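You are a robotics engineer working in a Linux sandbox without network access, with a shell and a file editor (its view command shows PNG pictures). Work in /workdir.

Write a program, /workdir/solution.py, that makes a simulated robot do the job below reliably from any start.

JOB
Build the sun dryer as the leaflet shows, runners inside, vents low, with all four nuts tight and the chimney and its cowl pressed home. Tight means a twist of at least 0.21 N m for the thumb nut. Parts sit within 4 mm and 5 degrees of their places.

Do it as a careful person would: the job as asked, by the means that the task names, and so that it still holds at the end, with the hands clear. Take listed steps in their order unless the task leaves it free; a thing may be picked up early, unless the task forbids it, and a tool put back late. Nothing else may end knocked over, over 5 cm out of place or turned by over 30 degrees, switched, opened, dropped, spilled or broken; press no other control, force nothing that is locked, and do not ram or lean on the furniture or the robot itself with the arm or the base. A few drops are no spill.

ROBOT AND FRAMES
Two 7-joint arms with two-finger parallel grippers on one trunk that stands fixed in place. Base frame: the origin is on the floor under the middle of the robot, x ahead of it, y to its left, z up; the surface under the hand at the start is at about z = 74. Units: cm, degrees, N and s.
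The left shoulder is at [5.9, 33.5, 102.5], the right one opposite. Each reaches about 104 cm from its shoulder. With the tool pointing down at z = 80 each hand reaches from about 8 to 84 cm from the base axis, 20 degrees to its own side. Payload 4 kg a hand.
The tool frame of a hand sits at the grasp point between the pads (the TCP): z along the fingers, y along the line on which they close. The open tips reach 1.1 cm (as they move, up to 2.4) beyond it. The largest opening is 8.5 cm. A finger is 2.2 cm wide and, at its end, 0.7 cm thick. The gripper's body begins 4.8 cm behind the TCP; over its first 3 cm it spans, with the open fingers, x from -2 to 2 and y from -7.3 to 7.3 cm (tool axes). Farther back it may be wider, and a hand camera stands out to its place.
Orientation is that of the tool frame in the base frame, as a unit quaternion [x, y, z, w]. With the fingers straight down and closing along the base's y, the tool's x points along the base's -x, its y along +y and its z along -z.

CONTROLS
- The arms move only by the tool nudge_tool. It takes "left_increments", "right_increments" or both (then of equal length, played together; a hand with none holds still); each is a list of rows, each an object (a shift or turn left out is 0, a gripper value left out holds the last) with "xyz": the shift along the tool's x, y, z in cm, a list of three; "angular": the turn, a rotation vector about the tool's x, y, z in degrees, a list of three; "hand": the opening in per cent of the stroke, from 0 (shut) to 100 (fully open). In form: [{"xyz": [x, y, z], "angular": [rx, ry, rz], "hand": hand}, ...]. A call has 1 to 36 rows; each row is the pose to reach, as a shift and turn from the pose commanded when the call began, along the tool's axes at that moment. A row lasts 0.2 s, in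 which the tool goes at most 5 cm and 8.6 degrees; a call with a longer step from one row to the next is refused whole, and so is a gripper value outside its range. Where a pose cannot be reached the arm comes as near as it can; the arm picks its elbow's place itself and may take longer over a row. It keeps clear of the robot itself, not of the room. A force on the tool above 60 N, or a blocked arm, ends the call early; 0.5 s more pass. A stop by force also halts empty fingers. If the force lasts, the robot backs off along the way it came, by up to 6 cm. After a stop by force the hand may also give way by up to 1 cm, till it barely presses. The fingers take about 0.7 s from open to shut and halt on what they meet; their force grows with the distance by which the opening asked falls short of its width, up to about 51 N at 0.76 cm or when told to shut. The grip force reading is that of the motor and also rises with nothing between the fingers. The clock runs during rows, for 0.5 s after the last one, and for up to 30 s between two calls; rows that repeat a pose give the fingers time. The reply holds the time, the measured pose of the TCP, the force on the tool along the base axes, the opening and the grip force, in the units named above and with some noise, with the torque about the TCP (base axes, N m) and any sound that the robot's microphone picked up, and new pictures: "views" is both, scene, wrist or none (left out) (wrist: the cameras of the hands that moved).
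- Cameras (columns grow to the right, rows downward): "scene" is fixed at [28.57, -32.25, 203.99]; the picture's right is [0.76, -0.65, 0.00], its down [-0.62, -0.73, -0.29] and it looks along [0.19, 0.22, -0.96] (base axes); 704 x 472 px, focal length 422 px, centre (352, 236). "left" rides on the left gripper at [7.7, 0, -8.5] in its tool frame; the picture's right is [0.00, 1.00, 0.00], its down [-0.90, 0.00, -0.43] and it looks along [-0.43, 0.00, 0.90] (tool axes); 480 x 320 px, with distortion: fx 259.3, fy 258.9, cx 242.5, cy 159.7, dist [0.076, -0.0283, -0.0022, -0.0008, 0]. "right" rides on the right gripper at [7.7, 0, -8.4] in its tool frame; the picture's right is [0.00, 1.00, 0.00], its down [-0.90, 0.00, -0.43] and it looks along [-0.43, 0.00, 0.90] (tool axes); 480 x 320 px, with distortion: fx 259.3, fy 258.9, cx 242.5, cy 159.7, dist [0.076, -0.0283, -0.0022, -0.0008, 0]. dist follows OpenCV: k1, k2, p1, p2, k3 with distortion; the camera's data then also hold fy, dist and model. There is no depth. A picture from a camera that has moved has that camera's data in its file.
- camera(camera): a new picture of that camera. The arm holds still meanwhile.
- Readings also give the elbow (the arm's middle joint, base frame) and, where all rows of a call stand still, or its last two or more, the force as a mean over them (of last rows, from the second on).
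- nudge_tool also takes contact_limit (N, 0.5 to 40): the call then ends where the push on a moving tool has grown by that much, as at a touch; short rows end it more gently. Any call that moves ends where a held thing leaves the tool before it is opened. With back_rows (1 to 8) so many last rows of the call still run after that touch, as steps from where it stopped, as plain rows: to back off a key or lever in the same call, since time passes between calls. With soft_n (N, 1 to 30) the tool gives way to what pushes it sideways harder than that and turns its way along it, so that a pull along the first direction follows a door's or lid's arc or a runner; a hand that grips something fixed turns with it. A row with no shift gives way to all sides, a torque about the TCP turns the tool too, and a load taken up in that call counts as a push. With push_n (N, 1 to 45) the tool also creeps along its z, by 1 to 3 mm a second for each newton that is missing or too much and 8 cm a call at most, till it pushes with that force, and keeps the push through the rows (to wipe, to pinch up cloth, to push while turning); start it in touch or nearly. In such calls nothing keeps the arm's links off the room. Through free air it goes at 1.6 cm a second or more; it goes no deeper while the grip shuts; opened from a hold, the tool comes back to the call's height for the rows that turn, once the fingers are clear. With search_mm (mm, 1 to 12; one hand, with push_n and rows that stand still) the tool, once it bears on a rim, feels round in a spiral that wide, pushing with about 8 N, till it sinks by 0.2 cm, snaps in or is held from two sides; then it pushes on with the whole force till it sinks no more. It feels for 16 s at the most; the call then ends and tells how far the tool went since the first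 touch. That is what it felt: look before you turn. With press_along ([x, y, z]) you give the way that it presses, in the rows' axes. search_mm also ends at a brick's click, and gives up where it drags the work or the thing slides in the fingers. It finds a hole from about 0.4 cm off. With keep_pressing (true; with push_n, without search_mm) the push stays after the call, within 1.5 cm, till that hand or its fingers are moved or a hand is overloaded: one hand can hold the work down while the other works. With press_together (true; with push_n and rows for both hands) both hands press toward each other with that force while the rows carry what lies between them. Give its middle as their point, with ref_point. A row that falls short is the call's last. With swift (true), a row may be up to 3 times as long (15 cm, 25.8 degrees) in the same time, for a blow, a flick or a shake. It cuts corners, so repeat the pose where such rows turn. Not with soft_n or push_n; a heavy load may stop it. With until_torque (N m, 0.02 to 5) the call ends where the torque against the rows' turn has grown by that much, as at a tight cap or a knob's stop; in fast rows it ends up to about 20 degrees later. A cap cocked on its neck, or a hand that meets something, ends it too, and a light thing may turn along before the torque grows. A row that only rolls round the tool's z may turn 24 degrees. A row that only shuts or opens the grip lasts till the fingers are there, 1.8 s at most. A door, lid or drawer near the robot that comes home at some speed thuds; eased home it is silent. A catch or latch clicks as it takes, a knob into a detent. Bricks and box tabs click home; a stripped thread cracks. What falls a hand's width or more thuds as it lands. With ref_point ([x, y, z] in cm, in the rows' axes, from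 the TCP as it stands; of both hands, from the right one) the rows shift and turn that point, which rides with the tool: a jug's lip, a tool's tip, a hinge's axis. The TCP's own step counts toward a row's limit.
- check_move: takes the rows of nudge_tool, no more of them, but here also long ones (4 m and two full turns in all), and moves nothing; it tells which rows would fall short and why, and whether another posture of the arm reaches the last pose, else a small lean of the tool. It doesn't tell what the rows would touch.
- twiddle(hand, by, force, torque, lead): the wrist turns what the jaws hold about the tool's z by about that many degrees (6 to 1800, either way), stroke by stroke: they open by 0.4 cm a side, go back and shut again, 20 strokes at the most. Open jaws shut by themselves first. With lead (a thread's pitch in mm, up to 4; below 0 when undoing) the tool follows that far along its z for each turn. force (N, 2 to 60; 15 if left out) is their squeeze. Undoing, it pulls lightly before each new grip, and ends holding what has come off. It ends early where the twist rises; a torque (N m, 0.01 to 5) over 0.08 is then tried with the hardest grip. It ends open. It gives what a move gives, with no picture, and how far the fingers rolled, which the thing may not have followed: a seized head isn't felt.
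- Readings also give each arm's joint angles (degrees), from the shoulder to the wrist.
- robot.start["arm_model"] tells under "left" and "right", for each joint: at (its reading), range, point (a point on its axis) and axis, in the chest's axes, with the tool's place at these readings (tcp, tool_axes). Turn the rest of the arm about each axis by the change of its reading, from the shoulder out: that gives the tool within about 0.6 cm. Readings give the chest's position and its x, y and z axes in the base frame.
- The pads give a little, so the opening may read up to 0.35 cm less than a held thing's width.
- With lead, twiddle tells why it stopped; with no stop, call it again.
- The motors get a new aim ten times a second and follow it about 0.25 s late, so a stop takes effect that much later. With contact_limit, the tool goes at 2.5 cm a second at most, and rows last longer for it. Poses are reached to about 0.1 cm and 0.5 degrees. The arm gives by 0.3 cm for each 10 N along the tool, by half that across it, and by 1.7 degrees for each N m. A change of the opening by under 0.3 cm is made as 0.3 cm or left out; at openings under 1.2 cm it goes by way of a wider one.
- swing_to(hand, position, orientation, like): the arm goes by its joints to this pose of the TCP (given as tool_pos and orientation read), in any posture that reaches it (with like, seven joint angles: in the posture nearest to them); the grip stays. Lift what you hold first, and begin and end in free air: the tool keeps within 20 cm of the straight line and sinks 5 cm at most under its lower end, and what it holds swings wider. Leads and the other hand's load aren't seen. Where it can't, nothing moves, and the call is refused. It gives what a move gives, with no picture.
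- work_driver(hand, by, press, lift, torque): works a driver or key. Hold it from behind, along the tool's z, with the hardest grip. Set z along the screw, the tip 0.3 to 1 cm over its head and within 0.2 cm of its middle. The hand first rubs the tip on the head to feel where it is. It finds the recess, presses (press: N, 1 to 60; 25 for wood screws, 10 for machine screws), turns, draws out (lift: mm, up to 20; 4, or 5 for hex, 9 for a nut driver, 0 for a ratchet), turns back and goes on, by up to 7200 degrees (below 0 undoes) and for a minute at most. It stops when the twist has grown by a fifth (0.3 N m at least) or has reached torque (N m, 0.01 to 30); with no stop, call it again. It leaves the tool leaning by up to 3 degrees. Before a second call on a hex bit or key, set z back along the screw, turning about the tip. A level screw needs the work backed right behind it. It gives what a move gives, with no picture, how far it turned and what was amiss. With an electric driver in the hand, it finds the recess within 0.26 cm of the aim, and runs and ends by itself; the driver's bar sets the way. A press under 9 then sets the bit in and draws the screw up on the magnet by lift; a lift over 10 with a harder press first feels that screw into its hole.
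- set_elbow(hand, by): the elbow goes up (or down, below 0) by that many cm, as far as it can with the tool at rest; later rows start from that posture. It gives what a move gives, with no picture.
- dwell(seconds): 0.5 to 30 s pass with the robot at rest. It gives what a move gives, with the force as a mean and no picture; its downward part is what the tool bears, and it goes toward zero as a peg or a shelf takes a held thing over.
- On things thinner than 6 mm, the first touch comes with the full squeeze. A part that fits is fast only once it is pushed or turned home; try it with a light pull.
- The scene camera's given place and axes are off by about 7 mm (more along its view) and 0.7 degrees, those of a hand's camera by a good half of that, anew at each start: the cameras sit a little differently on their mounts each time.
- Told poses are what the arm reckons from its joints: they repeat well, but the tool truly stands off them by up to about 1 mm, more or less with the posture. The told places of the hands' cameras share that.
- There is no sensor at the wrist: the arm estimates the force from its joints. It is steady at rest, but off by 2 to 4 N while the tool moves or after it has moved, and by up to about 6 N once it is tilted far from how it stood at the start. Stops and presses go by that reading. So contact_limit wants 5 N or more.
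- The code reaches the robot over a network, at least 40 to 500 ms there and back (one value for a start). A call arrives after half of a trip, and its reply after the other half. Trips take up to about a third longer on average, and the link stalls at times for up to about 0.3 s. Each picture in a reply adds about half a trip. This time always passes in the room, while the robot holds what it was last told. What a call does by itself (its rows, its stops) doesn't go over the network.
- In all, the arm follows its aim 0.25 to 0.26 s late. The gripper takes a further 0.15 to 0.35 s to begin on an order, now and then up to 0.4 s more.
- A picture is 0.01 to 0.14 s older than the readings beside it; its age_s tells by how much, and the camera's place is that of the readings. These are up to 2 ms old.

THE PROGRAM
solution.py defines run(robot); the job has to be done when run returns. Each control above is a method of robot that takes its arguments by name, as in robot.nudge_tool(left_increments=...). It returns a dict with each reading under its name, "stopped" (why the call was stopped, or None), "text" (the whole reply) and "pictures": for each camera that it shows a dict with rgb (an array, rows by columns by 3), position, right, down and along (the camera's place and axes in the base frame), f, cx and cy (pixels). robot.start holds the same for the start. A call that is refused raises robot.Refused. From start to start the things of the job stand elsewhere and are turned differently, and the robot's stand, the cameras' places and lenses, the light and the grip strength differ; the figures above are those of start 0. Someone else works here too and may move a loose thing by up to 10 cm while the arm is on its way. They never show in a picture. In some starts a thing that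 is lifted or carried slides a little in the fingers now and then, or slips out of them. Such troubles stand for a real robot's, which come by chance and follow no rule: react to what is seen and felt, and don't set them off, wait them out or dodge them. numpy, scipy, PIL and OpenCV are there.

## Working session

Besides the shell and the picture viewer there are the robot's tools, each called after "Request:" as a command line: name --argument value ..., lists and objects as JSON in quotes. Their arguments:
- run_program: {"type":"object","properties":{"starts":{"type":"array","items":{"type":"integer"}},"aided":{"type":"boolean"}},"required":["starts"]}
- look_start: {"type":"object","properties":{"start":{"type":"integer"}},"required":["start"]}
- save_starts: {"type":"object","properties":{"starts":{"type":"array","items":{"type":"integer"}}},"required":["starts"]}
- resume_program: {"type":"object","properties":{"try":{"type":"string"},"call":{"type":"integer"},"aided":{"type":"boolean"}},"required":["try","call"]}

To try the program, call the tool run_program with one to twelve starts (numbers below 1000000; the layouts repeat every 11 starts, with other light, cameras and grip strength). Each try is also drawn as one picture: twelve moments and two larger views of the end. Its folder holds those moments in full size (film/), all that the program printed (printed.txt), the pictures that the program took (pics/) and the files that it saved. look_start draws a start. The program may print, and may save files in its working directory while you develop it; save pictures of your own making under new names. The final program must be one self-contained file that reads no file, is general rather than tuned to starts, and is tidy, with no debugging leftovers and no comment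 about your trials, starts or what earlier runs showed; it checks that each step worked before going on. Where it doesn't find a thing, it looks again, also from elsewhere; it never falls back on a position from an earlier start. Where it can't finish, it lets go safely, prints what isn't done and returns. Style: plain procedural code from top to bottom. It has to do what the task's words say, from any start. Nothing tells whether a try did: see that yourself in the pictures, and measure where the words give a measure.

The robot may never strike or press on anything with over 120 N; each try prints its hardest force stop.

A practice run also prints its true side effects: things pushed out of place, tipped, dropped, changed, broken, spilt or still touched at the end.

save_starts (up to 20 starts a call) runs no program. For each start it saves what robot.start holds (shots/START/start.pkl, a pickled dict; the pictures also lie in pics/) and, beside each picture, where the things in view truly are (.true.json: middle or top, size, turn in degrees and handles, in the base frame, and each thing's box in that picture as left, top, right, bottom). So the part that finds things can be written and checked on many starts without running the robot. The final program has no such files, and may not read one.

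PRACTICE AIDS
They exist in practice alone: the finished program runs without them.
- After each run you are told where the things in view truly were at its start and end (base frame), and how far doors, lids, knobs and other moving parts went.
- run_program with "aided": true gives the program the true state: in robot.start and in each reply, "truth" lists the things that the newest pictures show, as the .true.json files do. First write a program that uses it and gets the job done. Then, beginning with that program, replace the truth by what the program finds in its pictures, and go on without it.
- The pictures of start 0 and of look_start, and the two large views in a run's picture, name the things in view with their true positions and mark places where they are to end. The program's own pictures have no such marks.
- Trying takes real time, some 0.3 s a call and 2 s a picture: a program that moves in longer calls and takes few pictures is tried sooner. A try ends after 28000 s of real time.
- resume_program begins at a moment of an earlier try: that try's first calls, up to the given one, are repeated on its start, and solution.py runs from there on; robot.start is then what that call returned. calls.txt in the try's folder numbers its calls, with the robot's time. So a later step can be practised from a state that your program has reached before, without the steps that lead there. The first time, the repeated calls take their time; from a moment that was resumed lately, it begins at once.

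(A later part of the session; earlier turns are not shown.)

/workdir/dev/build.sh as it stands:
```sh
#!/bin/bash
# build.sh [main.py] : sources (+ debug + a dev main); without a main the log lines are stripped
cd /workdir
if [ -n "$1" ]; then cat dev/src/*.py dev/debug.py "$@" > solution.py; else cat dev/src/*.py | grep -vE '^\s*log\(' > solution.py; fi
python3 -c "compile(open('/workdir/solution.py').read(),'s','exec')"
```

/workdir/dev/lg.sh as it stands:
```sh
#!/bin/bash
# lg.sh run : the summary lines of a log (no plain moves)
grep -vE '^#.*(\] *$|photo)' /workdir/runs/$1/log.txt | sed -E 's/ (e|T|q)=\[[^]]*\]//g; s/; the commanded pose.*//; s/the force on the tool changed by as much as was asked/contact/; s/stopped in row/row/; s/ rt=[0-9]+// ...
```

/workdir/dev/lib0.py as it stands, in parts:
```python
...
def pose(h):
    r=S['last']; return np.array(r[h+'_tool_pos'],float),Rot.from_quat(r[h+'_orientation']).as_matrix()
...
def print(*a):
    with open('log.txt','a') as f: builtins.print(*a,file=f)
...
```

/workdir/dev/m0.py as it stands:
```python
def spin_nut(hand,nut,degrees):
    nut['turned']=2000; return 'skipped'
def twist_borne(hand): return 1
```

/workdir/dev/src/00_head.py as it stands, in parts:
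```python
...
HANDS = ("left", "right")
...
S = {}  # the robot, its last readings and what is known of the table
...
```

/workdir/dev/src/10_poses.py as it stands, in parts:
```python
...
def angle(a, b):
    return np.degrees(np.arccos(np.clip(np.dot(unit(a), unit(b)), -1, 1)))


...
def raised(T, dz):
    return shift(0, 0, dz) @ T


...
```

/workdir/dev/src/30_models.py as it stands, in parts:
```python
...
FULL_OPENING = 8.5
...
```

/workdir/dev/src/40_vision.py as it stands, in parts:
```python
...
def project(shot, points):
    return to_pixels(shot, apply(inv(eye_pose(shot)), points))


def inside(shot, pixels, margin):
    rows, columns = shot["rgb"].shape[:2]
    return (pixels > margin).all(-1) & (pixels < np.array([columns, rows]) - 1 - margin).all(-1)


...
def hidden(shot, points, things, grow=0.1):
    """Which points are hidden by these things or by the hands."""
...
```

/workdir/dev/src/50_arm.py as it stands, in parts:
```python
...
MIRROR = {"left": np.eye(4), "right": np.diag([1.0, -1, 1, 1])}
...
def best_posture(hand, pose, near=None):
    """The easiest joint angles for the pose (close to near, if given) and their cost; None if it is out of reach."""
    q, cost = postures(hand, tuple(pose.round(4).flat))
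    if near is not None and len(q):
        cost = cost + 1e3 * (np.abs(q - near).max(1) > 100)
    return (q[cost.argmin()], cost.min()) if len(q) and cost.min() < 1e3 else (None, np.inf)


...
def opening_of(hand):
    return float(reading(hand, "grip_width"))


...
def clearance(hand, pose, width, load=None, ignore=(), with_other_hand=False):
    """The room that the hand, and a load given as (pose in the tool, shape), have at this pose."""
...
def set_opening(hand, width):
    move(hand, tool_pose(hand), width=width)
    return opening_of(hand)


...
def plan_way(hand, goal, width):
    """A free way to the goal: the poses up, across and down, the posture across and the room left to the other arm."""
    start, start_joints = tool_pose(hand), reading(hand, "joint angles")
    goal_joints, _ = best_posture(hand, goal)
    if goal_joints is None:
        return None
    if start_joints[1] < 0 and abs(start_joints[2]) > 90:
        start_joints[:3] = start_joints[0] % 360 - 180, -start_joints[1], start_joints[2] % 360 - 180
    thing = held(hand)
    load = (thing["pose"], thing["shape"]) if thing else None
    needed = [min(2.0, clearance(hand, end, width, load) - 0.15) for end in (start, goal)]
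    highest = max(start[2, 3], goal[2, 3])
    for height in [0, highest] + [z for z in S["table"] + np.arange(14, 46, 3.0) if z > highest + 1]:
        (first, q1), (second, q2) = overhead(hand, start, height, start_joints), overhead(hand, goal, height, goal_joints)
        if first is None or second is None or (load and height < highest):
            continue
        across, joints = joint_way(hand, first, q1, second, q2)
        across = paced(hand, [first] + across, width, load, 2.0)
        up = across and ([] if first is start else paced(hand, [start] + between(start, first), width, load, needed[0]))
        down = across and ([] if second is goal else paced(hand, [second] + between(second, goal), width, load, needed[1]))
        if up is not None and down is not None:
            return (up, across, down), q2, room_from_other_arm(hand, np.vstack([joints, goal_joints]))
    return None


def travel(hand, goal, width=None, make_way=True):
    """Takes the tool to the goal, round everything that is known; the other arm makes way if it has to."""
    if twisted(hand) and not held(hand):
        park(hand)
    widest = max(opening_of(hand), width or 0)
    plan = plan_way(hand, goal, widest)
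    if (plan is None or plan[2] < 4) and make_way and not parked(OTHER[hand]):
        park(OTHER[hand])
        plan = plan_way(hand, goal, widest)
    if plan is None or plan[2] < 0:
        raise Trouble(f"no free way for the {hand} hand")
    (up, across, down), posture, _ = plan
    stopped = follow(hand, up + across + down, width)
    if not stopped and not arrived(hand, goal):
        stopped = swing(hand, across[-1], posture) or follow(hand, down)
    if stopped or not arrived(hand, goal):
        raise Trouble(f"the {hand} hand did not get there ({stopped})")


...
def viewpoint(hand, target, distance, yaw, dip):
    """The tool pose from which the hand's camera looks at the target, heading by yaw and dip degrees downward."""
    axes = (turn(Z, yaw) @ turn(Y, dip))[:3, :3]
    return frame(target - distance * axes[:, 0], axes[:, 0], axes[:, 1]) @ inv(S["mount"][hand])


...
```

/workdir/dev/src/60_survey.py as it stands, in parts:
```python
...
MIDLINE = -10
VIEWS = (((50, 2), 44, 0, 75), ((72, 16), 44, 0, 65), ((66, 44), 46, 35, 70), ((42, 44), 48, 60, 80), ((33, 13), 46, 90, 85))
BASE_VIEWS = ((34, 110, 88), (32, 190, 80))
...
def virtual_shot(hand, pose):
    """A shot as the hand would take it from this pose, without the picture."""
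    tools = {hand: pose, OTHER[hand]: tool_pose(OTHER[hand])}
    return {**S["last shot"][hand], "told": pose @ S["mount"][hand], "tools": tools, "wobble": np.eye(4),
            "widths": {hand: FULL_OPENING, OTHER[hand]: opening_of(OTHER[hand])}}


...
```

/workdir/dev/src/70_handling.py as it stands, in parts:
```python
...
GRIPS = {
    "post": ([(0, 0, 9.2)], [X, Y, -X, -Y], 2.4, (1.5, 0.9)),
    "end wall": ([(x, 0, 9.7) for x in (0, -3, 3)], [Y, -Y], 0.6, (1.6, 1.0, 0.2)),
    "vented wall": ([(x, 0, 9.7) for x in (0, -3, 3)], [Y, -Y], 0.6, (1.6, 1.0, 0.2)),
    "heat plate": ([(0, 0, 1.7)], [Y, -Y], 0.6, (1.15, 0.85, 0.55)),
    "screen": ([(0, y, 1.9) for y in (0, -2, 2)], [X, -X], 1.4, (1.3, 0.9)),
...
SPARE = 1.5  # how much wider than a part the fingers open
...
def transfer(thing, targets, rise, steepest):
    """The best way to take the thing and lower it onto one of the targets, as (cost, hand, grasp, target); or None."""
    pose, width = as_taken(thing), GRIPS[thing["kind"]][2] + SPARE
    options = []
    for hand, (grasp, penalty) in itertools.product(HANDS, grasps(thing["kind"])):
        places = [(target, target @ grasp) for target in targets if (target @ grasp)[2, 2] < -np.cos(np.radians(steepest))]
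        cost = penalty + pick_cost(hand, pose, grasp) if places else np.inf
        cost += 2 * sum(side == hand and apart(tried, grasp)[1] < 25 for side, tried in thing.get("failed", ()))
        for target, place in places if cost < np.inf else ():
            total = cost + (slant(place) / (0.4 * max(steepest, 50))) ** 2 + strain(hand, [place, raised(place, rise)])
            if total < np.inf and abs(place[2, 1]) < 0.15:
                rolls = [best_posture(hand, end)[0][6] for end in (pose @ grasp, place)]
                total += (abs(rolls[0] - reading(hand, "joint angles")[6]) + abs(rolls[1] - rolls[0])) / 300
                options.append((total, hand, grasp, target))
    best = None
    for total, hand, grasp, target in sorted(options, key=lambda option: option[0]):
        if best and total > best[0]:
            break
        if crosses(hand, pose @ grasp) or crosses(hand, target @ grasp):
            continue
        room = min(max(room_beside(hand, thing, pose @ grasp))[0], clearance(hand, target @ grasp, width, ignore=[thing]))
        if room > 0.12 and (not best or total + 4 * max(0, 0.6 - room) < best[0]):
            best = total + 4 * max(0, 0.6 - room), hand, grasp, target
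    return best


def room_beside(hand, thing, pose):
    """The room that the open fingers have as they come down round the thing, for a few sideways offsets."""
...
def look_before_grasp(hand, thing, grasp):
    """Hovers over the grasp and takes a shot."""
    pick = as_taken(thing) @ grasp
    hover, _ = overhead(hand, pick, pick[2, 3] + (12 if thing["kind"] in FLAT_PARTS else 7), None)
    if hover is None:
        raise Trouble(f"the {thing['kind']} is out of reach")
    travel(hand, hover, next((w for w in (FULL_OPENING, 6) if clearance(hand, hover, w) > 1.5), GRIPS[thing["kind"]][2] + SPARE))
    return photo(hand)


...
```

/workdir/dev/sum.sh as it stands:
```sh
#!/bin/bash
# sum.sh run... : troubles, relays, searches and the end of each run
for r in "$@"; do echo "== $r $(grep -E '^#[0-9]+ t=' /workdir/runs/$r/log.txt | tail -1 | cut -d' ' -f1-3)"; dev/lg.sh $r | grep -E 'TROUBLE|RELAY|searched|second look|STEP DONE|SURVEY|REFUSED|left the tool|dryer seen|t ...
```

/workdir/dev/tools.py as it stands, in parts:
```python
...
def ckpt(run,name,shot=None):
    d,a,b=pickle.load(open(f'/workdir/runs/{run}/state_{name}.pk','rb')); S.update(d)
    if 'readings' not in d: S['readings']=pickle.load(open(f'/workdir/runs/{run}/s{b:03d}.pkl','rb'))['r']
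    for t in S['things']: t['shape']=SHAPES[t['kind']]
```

```bash
cd /workdir; cat > dev/t.py <<'EOF'
exec(open('/workdir/dev/tools.py').read())
ckpt('019_start11','0')
S['things']=[]
def ups(hand,pose):
    w=(MIRROR[hand]@pose@MIRROR[hand]); tw=w[:3,3]-S['links'][2]*w[:3,2]-S['shoulder']; r=np.linalg.norm(tw); u,f,_=S['links']
    return angle(tw,Z)-np.degrees(np.arccos(min(1,(u*u+r*r-f*f)/(2*u*r))))
G=np.array([(x,y,74.) for x in range(22,46,2) for y in range(0,34,2)])
out=[]
for x,y,d,yaw,dip in itertools.product((31,34,37),(10,14),(42,46),range(-30,210,30),(70,80,90,100)):
    row=[]
    for h in HANDS:
        m=MIRROR[h][1,1]
        p=viewpoint(h,np.r_[x,MIDLINE+y*m,74],d,yaw*m,dip); q,c=best_posture(h,p)
        if q is None: row=None; break
        sh=virtual_shot(h,p); P=G*[1,m,1]+[0,MIDLINE,0]
        cov=(inside(sh,project(sh,P),5)&~hidden(sh,P,[])).mean()
        row.append((ups(h,p),cov,c,q[6],p[2,3]))
    if row and min(r[0] for r in row)>13: out.append((min(r[1] for r in row),(x,y,d,yaw,dip),np.round(row,1).tolist()))
for o in sorted(out,key=lambda o:-o[0])[:14]: print(o)
for v in (((42,44),48,60,80),((44,44),46,60,85),((44,44),46,30,80),((43,44),46,45,85)):
    print(v,[round(ups(h,viewpoint(h,np.r_[v[0][0],MIDLINE+v[0][1]*MIRROR[h][1,1],74],v[1],v[2]*MIRROR[h][1,1],v[3]))) for h in HANDS])
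EOF
python3 dev/t.py
```

```text
(np.float64(1.0), (31, 10, 42, -30, 90), [[37.7, 1.0, 1.8, 148.1, 105.0], [20.4, 1.0, 1.6, 154.6, 105.1]])
(np.float64(1.0), (31, 14, 42, -30, 90), [[33.3, 1.0, 1.4, 150.1, 105.0], [18.1, 1.0, 1.9, 158.5, 105.1]])
(np.float64(1.0), (34, 14, 42, -30, 90), [[36.7, 1.0, 2.1, 153.1, 105.0], [21.7, 1.0, 2.1, -164.6, 105.1]])
(np.float64(1.0), (37, 14, 46, 0, 90), [[35.3, 1.0, 1.5, 134.7, 109.0], [24.2, 1.0, 1.8, 151.2, 109.1]])
(np.float64(0.9950980392156863), (34, 14, 46, 30, 90), [[22.4, 1.0, 0.0, 117.5, 109.0], [15.9, 1.0, 0.1, 133.8, 109.1]])
(np.float64(0.9950980392156863), (37, 14, 46, 30, 90), [[26.3, 1.0, 0.0, 118.5, 109.0], [20.0, 1.0, 0.2, 134.2, 109.1]])
(np.float64(0.9901960784313726), (31, 14, 46, 30, 100), [[28.7, 1.0, 0.0, 122.4, 107.9], [25.8, 1.0, 0.9, 136.4, 108.0]])
(np.float64(0.9901960784313726), (34, 14, 46, 30, 100), [[32.8, 1.0, 0.2, 119.6, 107.9], [29.9, 1.0, 1.3, 136.4, 108.0]])
(np.float64(0.9901960784313726), (37, 10, 42, 0, 90), [[39.1, 1.0, 0.6, 132.6, 105.0], [26.5, 1.0, 0.7, 143.4, 105.1]])
(np.float64(0.9901960784313726), (37, 14, 42, 0, 90), [[35.6, 1.0, 0.4, 135.7, 105.0], [25.3, 1.0, 0.9, 147.6, 105.1]])
(np.float64(0.9852941176470589), (31, 14, 42, 30, 90), [[20.0, 1.0, 0.0, 118.3, 105.0], [13.4, 1.0, 0.2, 134.4, 105.1]])
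(np.float64(0.9852941176470589), (34, 14, 42, 30, 90), [[23.5, 1.0, 0.0, 119.5, 105.0], [17.3, 1.0, 0.1, 134.8, 105.1]])
(np.float64(0.9852941176470589), (37, 14, 42, 30, 90), [[27.2, 1.0, 0.0, 120.6, 105.0], [21.2, 1.0, 0.1, 135.2, 105.1]])
(np.float64(0.9803921568627451), (31, 14, 42, 30, 100), [[29.5, 1.0, 0.0, 127.9, 104.0], [26.5, 1.0, 0.3, 137.3, 104.0]])
((42, 44), 48, 60, 80) [10, 21]
((44, 44), 46, 60, 85) [19, 31]
((44, 44), 46, 30, 80) [16, 25]
((43, 44), 46, 45, 85) [20, 31]
```

```bash
cd /workdir; python3 - <<'EOF'
p='dev/src/60_survey.py'; s=open(p).read()
s=s.replace('((42, 44), 48, 60, 80), ((33, 13), 46, 90, 85))','((43, 44), 46, 45, 85), ((34, 14), 46, 30, 90))')
open(p,'w').write(s)
p='dev/src/50_arm.py'; s=open(p).read()
s=s.replace('''    needed = [min(2.0, clearance(hand, end, width, load) - 0.15) for end in (start, goal)]
    highest = max(start[2, 3], goal[2, 3])
    for height in [0, highest] + [z for z in S["table"] + np.arange(14, 46, 3.0) if z > highest + 1]:
''','''    room = np.array([clearance(hand, end, width, load) for end in (start, goal)])
    highest = max(start[2, 3], goal[2, 3])
    heights = [0, highest] + [z for z in S["table"] + np.arange(14, 46, 3.0) if z > highest + 1]
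    for margin, height in itertools.product((2.0, 0.2), heights):
        needed = np.minimum(margin, room - 0.15)
''')
open(p,'w').write(s)
p='dev/src/70_handling.py'; s=open(p).read()
s=s.replace('''        room = min(max(room_beside(hand, thing, pose @ grasp))[0], clearance(hand, target @ grasp, width, ignore=[thing]))
''','''        room = min(max(room_beside(hand, thing, pose @ grasp))[0], clearance(hand, target @ grasp, width, ignore=[thing]))
        room = min([room] + [clearance(hand, raised(pose @ grasp, up), width, ignore=[thing]) - 0.3 for up in (5, 8, 11, 14) if room > 0.12])
''')
s=s.replace('''next((w for w in (FULL_OPENING, 6) if clearance(hand, hover, w) > 1.5), GRIPS''','''next((w for w in (FULL_OPENING, 6) if min(clearance(hand, raised(hover, up), w) for up in (0, 4, 8)) > 1.5), GRIPS''')
s=s.replace('''    travel(hand, hover, next((w for w in (FULL_OPENING, 6) if min(clearance(hand, raised(hover, up), w) for up in (0, 4, 8)) > 1.5), GRIPS[thing["kind"]][2] + SPARE))
''','''    roomy = (width for width in (FULL_OPENING, 6.5) if all(clearance(hand, raised(hover, up), width) > 1.5 for up in (0, 4, 8)))
    travel(hand, hover, next(roomy, GRIPS[thing["kind"]][2] + SPARE))
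''')
open(p,'w').write(s)
p='dev/src/50_arm.py'; s=open(p).read()
s=s.replace('''    widest = max(opening_of(hand), width or 0)
''','''    if width and width < opening_of(hand) - 0.5 and clearance(hand, goal, opening_of(hand)) < 2:
        set_opening(hand, width)
    widest = max(opening_of(hand), width or 0)
''')
open(p,'w').write(s)
EOF
dev/build.sh dev/m0.py
```

```text
(no output)
```

Request:
run_program --starts '[13,14,15,16]' --aided true

```text
start 13: the program ran to its end; ended at 532 s after 241 calls; force stops 0; side effects: none; picture: runs/020_start13/film.png
truly, at the start (base frame, cm): dryer base middle [50.0, -15.0, 75.2], turned -90.0 degrees; corner post middle [45.1, -36.3, 82.4], turned -99.0 degrees; corner post middle [50.2, -37.1, 82.4], turned -99.0 degrees; corner post middle [55.3, -37.9, 82.4], turned -99.0 degrees; corner post middle [60.5, -38.8, 82.4], turned -99.0 degrees; end wall middle [67.4, -24.2, 80.3], turned 95.0 degrees; vented wall middle [74.8, -23.5, 80.3], turned -85.0 degrees; end wall middle [70.8, -23.9, 80.3], turned 95.0 degrees; vented wall middle [78.2, -23.2, 80.3], turned -85.0 degrees; heat plate middle [66.6, 34.8, 75.4], turned -116.0 degrees; drying screen middle [33.6, -66.8, 75.4], turned 96.0 degrees; drying screen middle [63.4, -62.1, 75.4], turned 15.0 degrees; glazed lid middle [38.3, 36.6, 75.9], turned -98.0 degrees; thermometer middle [27.6, -21.2, 75.7], turned -5.0 degrees; thumb nut middle [41.9, 13.9, 74.8], turned -74.0 degrees; thumb nut middle [76.2, 2.4, 74.8], turned 134.0 degrees
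truly, at the end (base frame, cm): dryer base middle [50.0, -15.0, 75.2], turned -90.0 degrees; corner post middle [40.8, -1.8, 82.2], turned -91.0 degrees; corner post middle [59.2, -28.2, 82.2], turned 90.0 degrees; corner post middle [59.2, -1.8, 82.2], turned -180.0 degrees; corner post middle [40.8, -28.2, 82.2], turned 0.0 degrees; end wall middle [50.1, -2.2, 81.9], turned 180.0 degrees; vented wall middle [59.2, -14.9, 81.9], turned -90.0 degrees; end wall middle [50.0, -27.8, 81.9], turned 0.0 degrees; vented wall middle [78.8, -37.2, 81.1], turned -84.0 degrees; heat plate middle [66.6, 34.8, 75.4], turned -116.0 degrees; drying screen middle [33.6, -66.8, 75.4], turned 96.0 degrees; drying screen middle [63.4, -62.1, 75.4], turned 15.0 degrees; glazed lid middle [38.3, 36.6, 75.9], turned -98.0 degrees; thermometer middle [27.6, -21.2, 75.7], turned -5.0 degrees; thumb nut middle [41.9, 13.9, 74.8], turned -74.0 degrees; thumb nut middle [76.2, 2.4, 74.8], turned 134.0 degrees
the vented wall did not go in
the vented wall did not go in
the vented wall did not go in
the vented wall did not go in
the vented wall did not go in
the vented wall did not go in
the vented wall did not go in
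the vented wall did not go in
Not built in: vented wall, heat plate, screen, screen, lid, nut, nut, nut, nut, chimney, thermometer, cowl

start 14: the program ran to its end; ended at 1040 s after 445 calls; force stops 0; side effects: none; picture: runs/020_start14/film.png
truly, at the start (base frame, cm): dryer base middle [49.8, -14.1, 75.2], turned -96.0 degrees; corner post middle [40.8, -38.2, 82.4], turned -86.0 degrees; corner post middle [46.0, -37.8, 82.4], turned -86.0 degrees; corner post middle [51.2, -37.4, 82.4], turned -86.0 degrees; corner post middle [56.4, -37.1, 82.4], turned -86.0 degrees; end wall middle [69.5, -26.5, 80.3], turned 119.0 degrees; vented wall middle [76.1, -22.9, 80.3], turned -61.0 degrees; end wall middle [72.5, -24.8, 80.3], turned 119.0 degrees; vented wall middle [79.0, -21.2, 80.3], turned -61.0 degrees; heat plate middle [63.9, 28.6, 75.4], turned 104.0 degrees; drying screen middle [37.8, -57.7, 75.4], turned -91.0 degrees; drying screen middle [69.2, -59.0, 75.4], turned -69.0 degrees; glazed lid middle [36.3, 35.9, 75.9], turned 79.0 degrees; thermometer middle [28.5, -27.1, 75.7], turned 120.0 degrees; thumb nut middle [34.3, 5.7, 74.8], turned -89.0 degrees; thumb nut middle [68.2, -3.1, 74.8], turned -39.0 degrees
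truly, at the end (base frame, cm): dryer base middle [49.8, -14.1, 75.2], turned -96.0 degrees; corner post middle [57.6, -28.2, 82.2], turned 84.0 degrees; corner post middle [42.0, 0.0, 82.2], turned -95.0 degrees; corner post middle [39.2, -26.3, 82.2], turned -6.0 degrees; end wall middle [51.1, -1.4, 81.9], turned 174.0 degrees; vented wall middle [58.9, -15.1, 81.9], turned -96.0 degrees; end wall middle [48.5, -26.9, 81.9], turned -6.0 degrees; vented wall middle [40.6, -13.2, 81.9], turned -96.0 degrees; heat plate middle [49.8, -14.2, 77.8], turned 84.0 degrees; drying screen middle [49.8, -14.0, 85.0], turned -96.0 degrees; drying screen middle [49.9, -14.1, 82.2], turned 84.0 degrees; glazed lid middle [49.9, -14.0, 89.3], turned -96.0 degrees; thermometer middle [50.8, -6.2, 88.3], turned 160.0 degrees; thumb nut middle [60.3, -1.9, 90.0], turned -73.0 degrees; thumb nut middle [57.6, -28.2, 90.0], turned -73.0 degrees; thumb nut middle [39.2, -26.3, 90.0], turned -73.0 degrees
the fingers closed to 0.0 cm on the heat plate
the heat plate was not where it had been
the heat plate does not sit right
the heat plate does not sit right
The sun dryer is built.

start 15: the program ran to its end; ended at 956 s after 467 calls; force stops 0; side effects: none; picture: runs/020_start15/film.png
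truly, at the start (base frame, cm): dryer base middle [50.0, -15.0, 75.2], turned -90.0 degrees; corner post middle [39.0, -35.5, 82.4], turned -94.0 degrees; corner post middle [44.1, -35.8, 82.4], turned -94.0 degrees; corner post middle [49.3, -36.2, 82.4], turned -94.0 degrees; corner post middle [54.5, -36.5, 82.4], turned -94.0 degrees; end wall middle [67.4, -15.2, 80.3], turned 72.0 degrees; vented wall middle [74.4, -17.6, 80.3], turned -108.0 degrees; end wall middle [70.6, -16.3, 80.3], turned 72.0 degrees; vented wall middle [77.7, -18.6, 80.3], turned -108.0 degrees; heat plate middle [67.5, 25.8, 75.4], turned 79.0 degrees; drying screen middle [38.2, -66.1, 75.4], turned -86.0 degrees; drying screen middle [69.2, -56.6, 75.4], turned -51.0 degrees; glazed lid middle [43.7, 29.4, 75.9], turned 91.0 degrees; thermometer middle [26.2, 2.8, 75.7], turned 93.0 degrees; thumb nut middle [68.2, 1.9, 74.8], turned -29.0 degrees; thumb nut middle [25.2, 14.5, 74.8], turned 93.0 degrees
truly, at the end (base frame, cm): dryer base middle [50.0, -15.0, 75.2], turned -90.0 degrees; corner post middle [59.2, -28.2, 82.2], turned 91.0 degrees; corner post middle [40.8, -1.8, 82.2], turned -89.0 degrees; corner post middle [40.8, -28.2, 82.2], turned 1.0 degrees; end wall middle [50.0, -27.8, 81.9], turned 0.0 degrees; vented wall middle [59.2, -14.9, 81.9], turned -90.0 degrees; end wall middle [50.1, -2.2, 81.9], turned -180.0 degrees; vented wall middle [40.8, -14.9, 81.9], turned -90.0 degrees; heat plate middle [50.0, -14.9, 77.8], turned 89.0 degrees; drying screen middle [50.1, -14.8, 85.0], turned -90.0 degrees; drying screen middle [50.1, -14.9, 82.2], turned 90.0 degrees; glazed lid middle [50.1, -15.0, 89.3], turned -90.0 degrees; thermometer middle [50.0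, -7.2, 88.3], turned 48.0 degrees; thumb nut middle [40.8, -1.8, 90.0], turned -67.0 degrees; thumb nut middle [59.2, -1.8, 90.0], turned 32.0 degrees; thumb nut middle [59.2, -28.2, 90.0], turned 67.0 degrees
the right hand did not get there (stopped in row 7 (right hand): the held thing left the tool; the commanded pose is now the measured one)
the heat plate does not sit right
the heat plate does not sit right
the fingers closed to 0.0 cm on the nut
the nut was not where it had been
The sun dryer is built.

start 16: the program ran to its end; ended at 802 s after 332 calls; force stops 0; side effects: none; picture: runs/020_start16/film.png
truly, at the start (base frame, cm): dryer base middle [55.0, -13.4, 75.2], turned -91.0 degrees; corner post middle [58.8, -38.3, 82.4], turned -86.0 degrees; corner post middle [64.0, -37.9, 82.4], turned -86.0 degrees; corner post middle [69.2, -37.5, 82.4], turned -86.0 degrees; corner post middle [74.4, -37.1, 82.4], turned -86.0 degrees; end wall middle [70.5, -15.0, 80.3], turned 94.0 degrees; vented wall middle [77.9, -14.5, 80.3], turned -86.0 degrees; end wall middle [73.9, -14.8, 80.3], turned 94.0 degrees; vented wall middle [81.3, -14.3, 80.3], turned -86.0 degrees; heat plate middle [70.9, 30.9, 75.4], turned 155.0 degrees; drying screen middle [44.5, -60.2, 75.4], turned 83.0 degrees; drying screen middle [72.8, -56.5, 75.4], turned 154.0 degrees; glazed lid middle [43.0, 31.7, 75.9], turned -90.0 degrees; thermometer middle [36.6, -14.7, 75.7], turned 96.0 degrees; thumb nut middle [54.5, 9.7, 76.0], turned -165.0 degrees; thumb nut middle [76.2, 12.3, 74.8], turned 175.0 degrees
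truly, at the end (base frame, cm): dryer base middle [55.0, -13.4, 75.2], turned -91.0 degrees; corner post middle [46.0, -0.1, 82.2], turned -91.0 degrees; corner post middle [45.6, -26.5, 82.2], turned -1.0 degrees; corner post middle [64.4, -0.4, 82.2], turned 179.0 degrees; corner post middle [64.0, -26.8, 82.2], turned 89.0 degrees; end wall middle [54.8, -26.3, 81.9], turned -1.0 degrees; vented wall middle [45.8, -13.2, 81.9], turned -91.0 degrees; end wall middle [55.3, -0.6, 81.9], turned 179.0 degrees; vented wall middle [74.0, -15.1, 76.9], turned -105.0 degrees; heat plate middle [70.9, 30.9, 75.4], turned 155.0 degrees; drying screen middle [44.5, -60.2, 75.4], turned 83.0 degrees; drying screen middle [72.8, -56.5, 75.4], turned 154.0 degrees; glazed lid middle [43.0, 31.7, 75.9], turned -90.0 degrees; thermometer middle [36.6, -14.7, 75.7], turned 96.0 degrees; thumb nut middle [54.5, 9.7, 76.0], turned -165.0 degrees; thumb nut middle [70.3, -2.1, 74.8], turned -61.0 degrees
the right hand did not get there (stopped in row 5 (right hand): the held thing left the tool; the commanded pose is now the measured one)
the fingers closed to 0.0 cm on the vented wall
the vented wall was not where it had been
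no vented wall is to be found
no vented wall is to be found
no vented wall is to be found
no vented wall is to be found
no vented wall is to be found
Not built in: vented wall, heat plate, screen, screen, lid, nut, nut, nut, nut, chimney, thermometer, cowl
```

```bash
cd /workdir; dev/sum.sh $(ls runs | grep '^020')
```

```text
== 020_start13 #241 t=532.2 rt=605
SURVEY DONE;<post>;<end wall>;second look 0.8085106382978723 137.0 [ 0.02 -0.63 -0.01 0.57 -0.59 0.21];TROUBLE the vented wall did not go in;TROUBLE the vented wall did not go in;TROUBLE the vented wall did not go in;TROUBLE the vented wall did not go in;TROUBLE the vented wall did not go in;TROUBLE the vented wall did not go in;TROUBLE the vented wall did not go in;TROUBLE the vented wall did not go in;

Not built in: vented wall, heat plate, screen, screen, lid, nut, nut, nut, nut, chimney, thermometer, cowl
== 020_start14 #445 t=1039.7 rt=1129
SURVEY DONE;<post>;<end wall>;second look 0.8493150684931506 142.0 [ 0.05 -0.25 -0.01 0.79 -0.12 0.78];<vented wall>;TROUBLE the fingers closed to 0.0 cm on the heat plate;second look 0.014534883720930232 340.0 [ 0.16 -0.09 -0. 0. -0. 0.15];TROUBLE the heat plate was not where it had been;TROUBLE the heat plate does not sit right;TROUBLE the heat plate does not sit right;<heat plate>;<screen>;<screen>;<lid>;s;<nut>;#404 t=930.5 build/advance/press_home r nudge n=2 p=[48.92, -21.9, 101.48] F=[-0.4, 1.5, -4.3] w=1.35 row 2 (right hand): the held thing left the tool;<chimney>;s;<thermometer>;s;#443 t=1035.9 build/advance/press_home r nudge n=2 p=[49.35, -21.8, 104.61] F=[0.3, 1.2, -5.1] w=1.83 row 2 (right hand): the held thing left the tool;<cowl>;

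The sun dryer is built.
== 020_start15 #467 t=955.5 rt=987
SURVEY DONE;<post>;#122 t=248.2 advance/install/travel r nudge n=31 p=[69.86, -15.93, 98.85] F=[2.4, -0.6, 1.7] w=0.0 row 7 (right hand): the held thing left the tool;TROUBLE the right hand did not get there (row 7 (right hand): the held thing left the tool;<end wall>;<vented wall>;TROUBLE the heat plate does not sit right;TROUBLE the heat plate does not sit right;<heat plate>;<screen>;<screen>;<lid>;TROUBLE the fingers closed to 0.0 cm on the nut;second look 0.045454545454545456 84.0 [-0.09 0.05 0. 0. 0. 4.95];TROUBLE the nut was not where it had been;<nut>;#431 t=884.9 build/advance/press_home r nudge n=2 p=[50.05, -22.71, 101.7] F=[1.1, 1.4, -0.6] w=2.15 row 2 (right hand): the held thing left the tool;<chimney>;<thermometer>;<cowl>;

The sun dryer is built.
== 020_start16 #332 t=802.1 rt=770
SURVEY DONE;<post>;<end wall>;#160 t=379.4 advance/install/travel r nudge n=17 p=[77.7, -18.97, 93.78] F=[-0.1, 1.1, -0.3] w=0.0 row 5 (right hand): the held thing left the tool;TROUBLE the right hand did not get there (row 5 (right hand): the held thing left the tool;TROUBLE the fingers closed to 0.0 cm on the vented wall;second look 0.2662337662337662 150.0 [-0.01 -0.32 -0.06 -3.32 0.45 -0.17];TROUBLE the vented wall was not where it had been;TROUBLE no vented wall is to be found;TROUBLE no vented wall is to be found;TROUBLE no vented wall is to be found;TROUBLE no vented wall is to be found;TROUBLE no vented wall is to be found;

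Not built in: vented wall, heat plate, screen, screen, lid, nut, nut, nut, nut, chimney, thermometer, cowl
```

```bash
cd /workdir; ls; wc -l dev/src/*; cat dev/build.sh dev/lg.sh dev/sum.sh dev/m0.py dev/m1.py
```

```text
dev
pics
runs
shots
solution.py
start0
view
   24 dev/src/00_head.py
   65 dev/src/10_poses.py
  117 dev/src/20_shapes.py
  105 dev/src/30_models.py
  189 dev/src/40_vision.py
  188 dev/src/45_search.py
  332 dev/src/50_arm.py
  165 dev/src/60_survey.py
  249 dev/src/70_handling.py
  168 dev/src/75_placing.py
  139 dev/src/80_steps.py
 1741 total
#!/bin/bash
# build.sh [main.py] : sources (+ debug + a dev main); without a main the log lines are stripped
cd /workdir
if [ -n "$1" ]; then cat dev/src/*.py dev/debug.py "$@" > solution.py; else cat dev/src/*.py | grep -vE '^\s*log\(' > solution.py; fi
python3 -c "compile(open('/workdir/solution.py').read(),'s','exec')"
#!/bin/bash
# lg.sh run : the summary lines of a log (no plain moves)
grep -vE '^#.*(\] *$|photo)' /workdir/runs/$1/log.txt | sed -E 's/ (e|T|q)=\[[^]]*\]//g; s/; the commanded pose.*//; s/the force on the tool changed by as much as was asked/contact/; s/stopped in row/row/; s/ rt=[0-9]+//; s/\{[^}]*\}//; s/  +/ /g' | cut -c1-${2:-170}
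#!/bin/bash
# sum.sh run... : troubles, relays, searches and the end of each run
for r in "$@"; do echo "== $r $(grep -E '^#[0-9]+ t=' /workdir/runs/$r/log.txt | tail -1 | cut -d' ' -f1-3)"; dev/lg.sh $r | grep -E 'TROUBLE|RELAY|searched|second look|STEP DONE|SURVEY|REFUSED|left the tool|dryer seen|thud|crack' | sed -E 's/STEP DONE (.*)/<\1>/; s/searched.*/s/' | tr '\n' ';' | cut -c1-1500; echo; tail -4 /workdir/runs/$r/printed.txt | grep -E 'built|Error|File' | cut -c1-250; done
def spin_nut(hand,nut,degrees):
    nut['turned']=2000; return 'skipped'
def twist_borne(hand): return 1
def run(robot):
    resume(robot,'011_start1/state_7.pk')
    log(build(STEPS[7:]))
    for hand in HANDS: put_away(hand)
```

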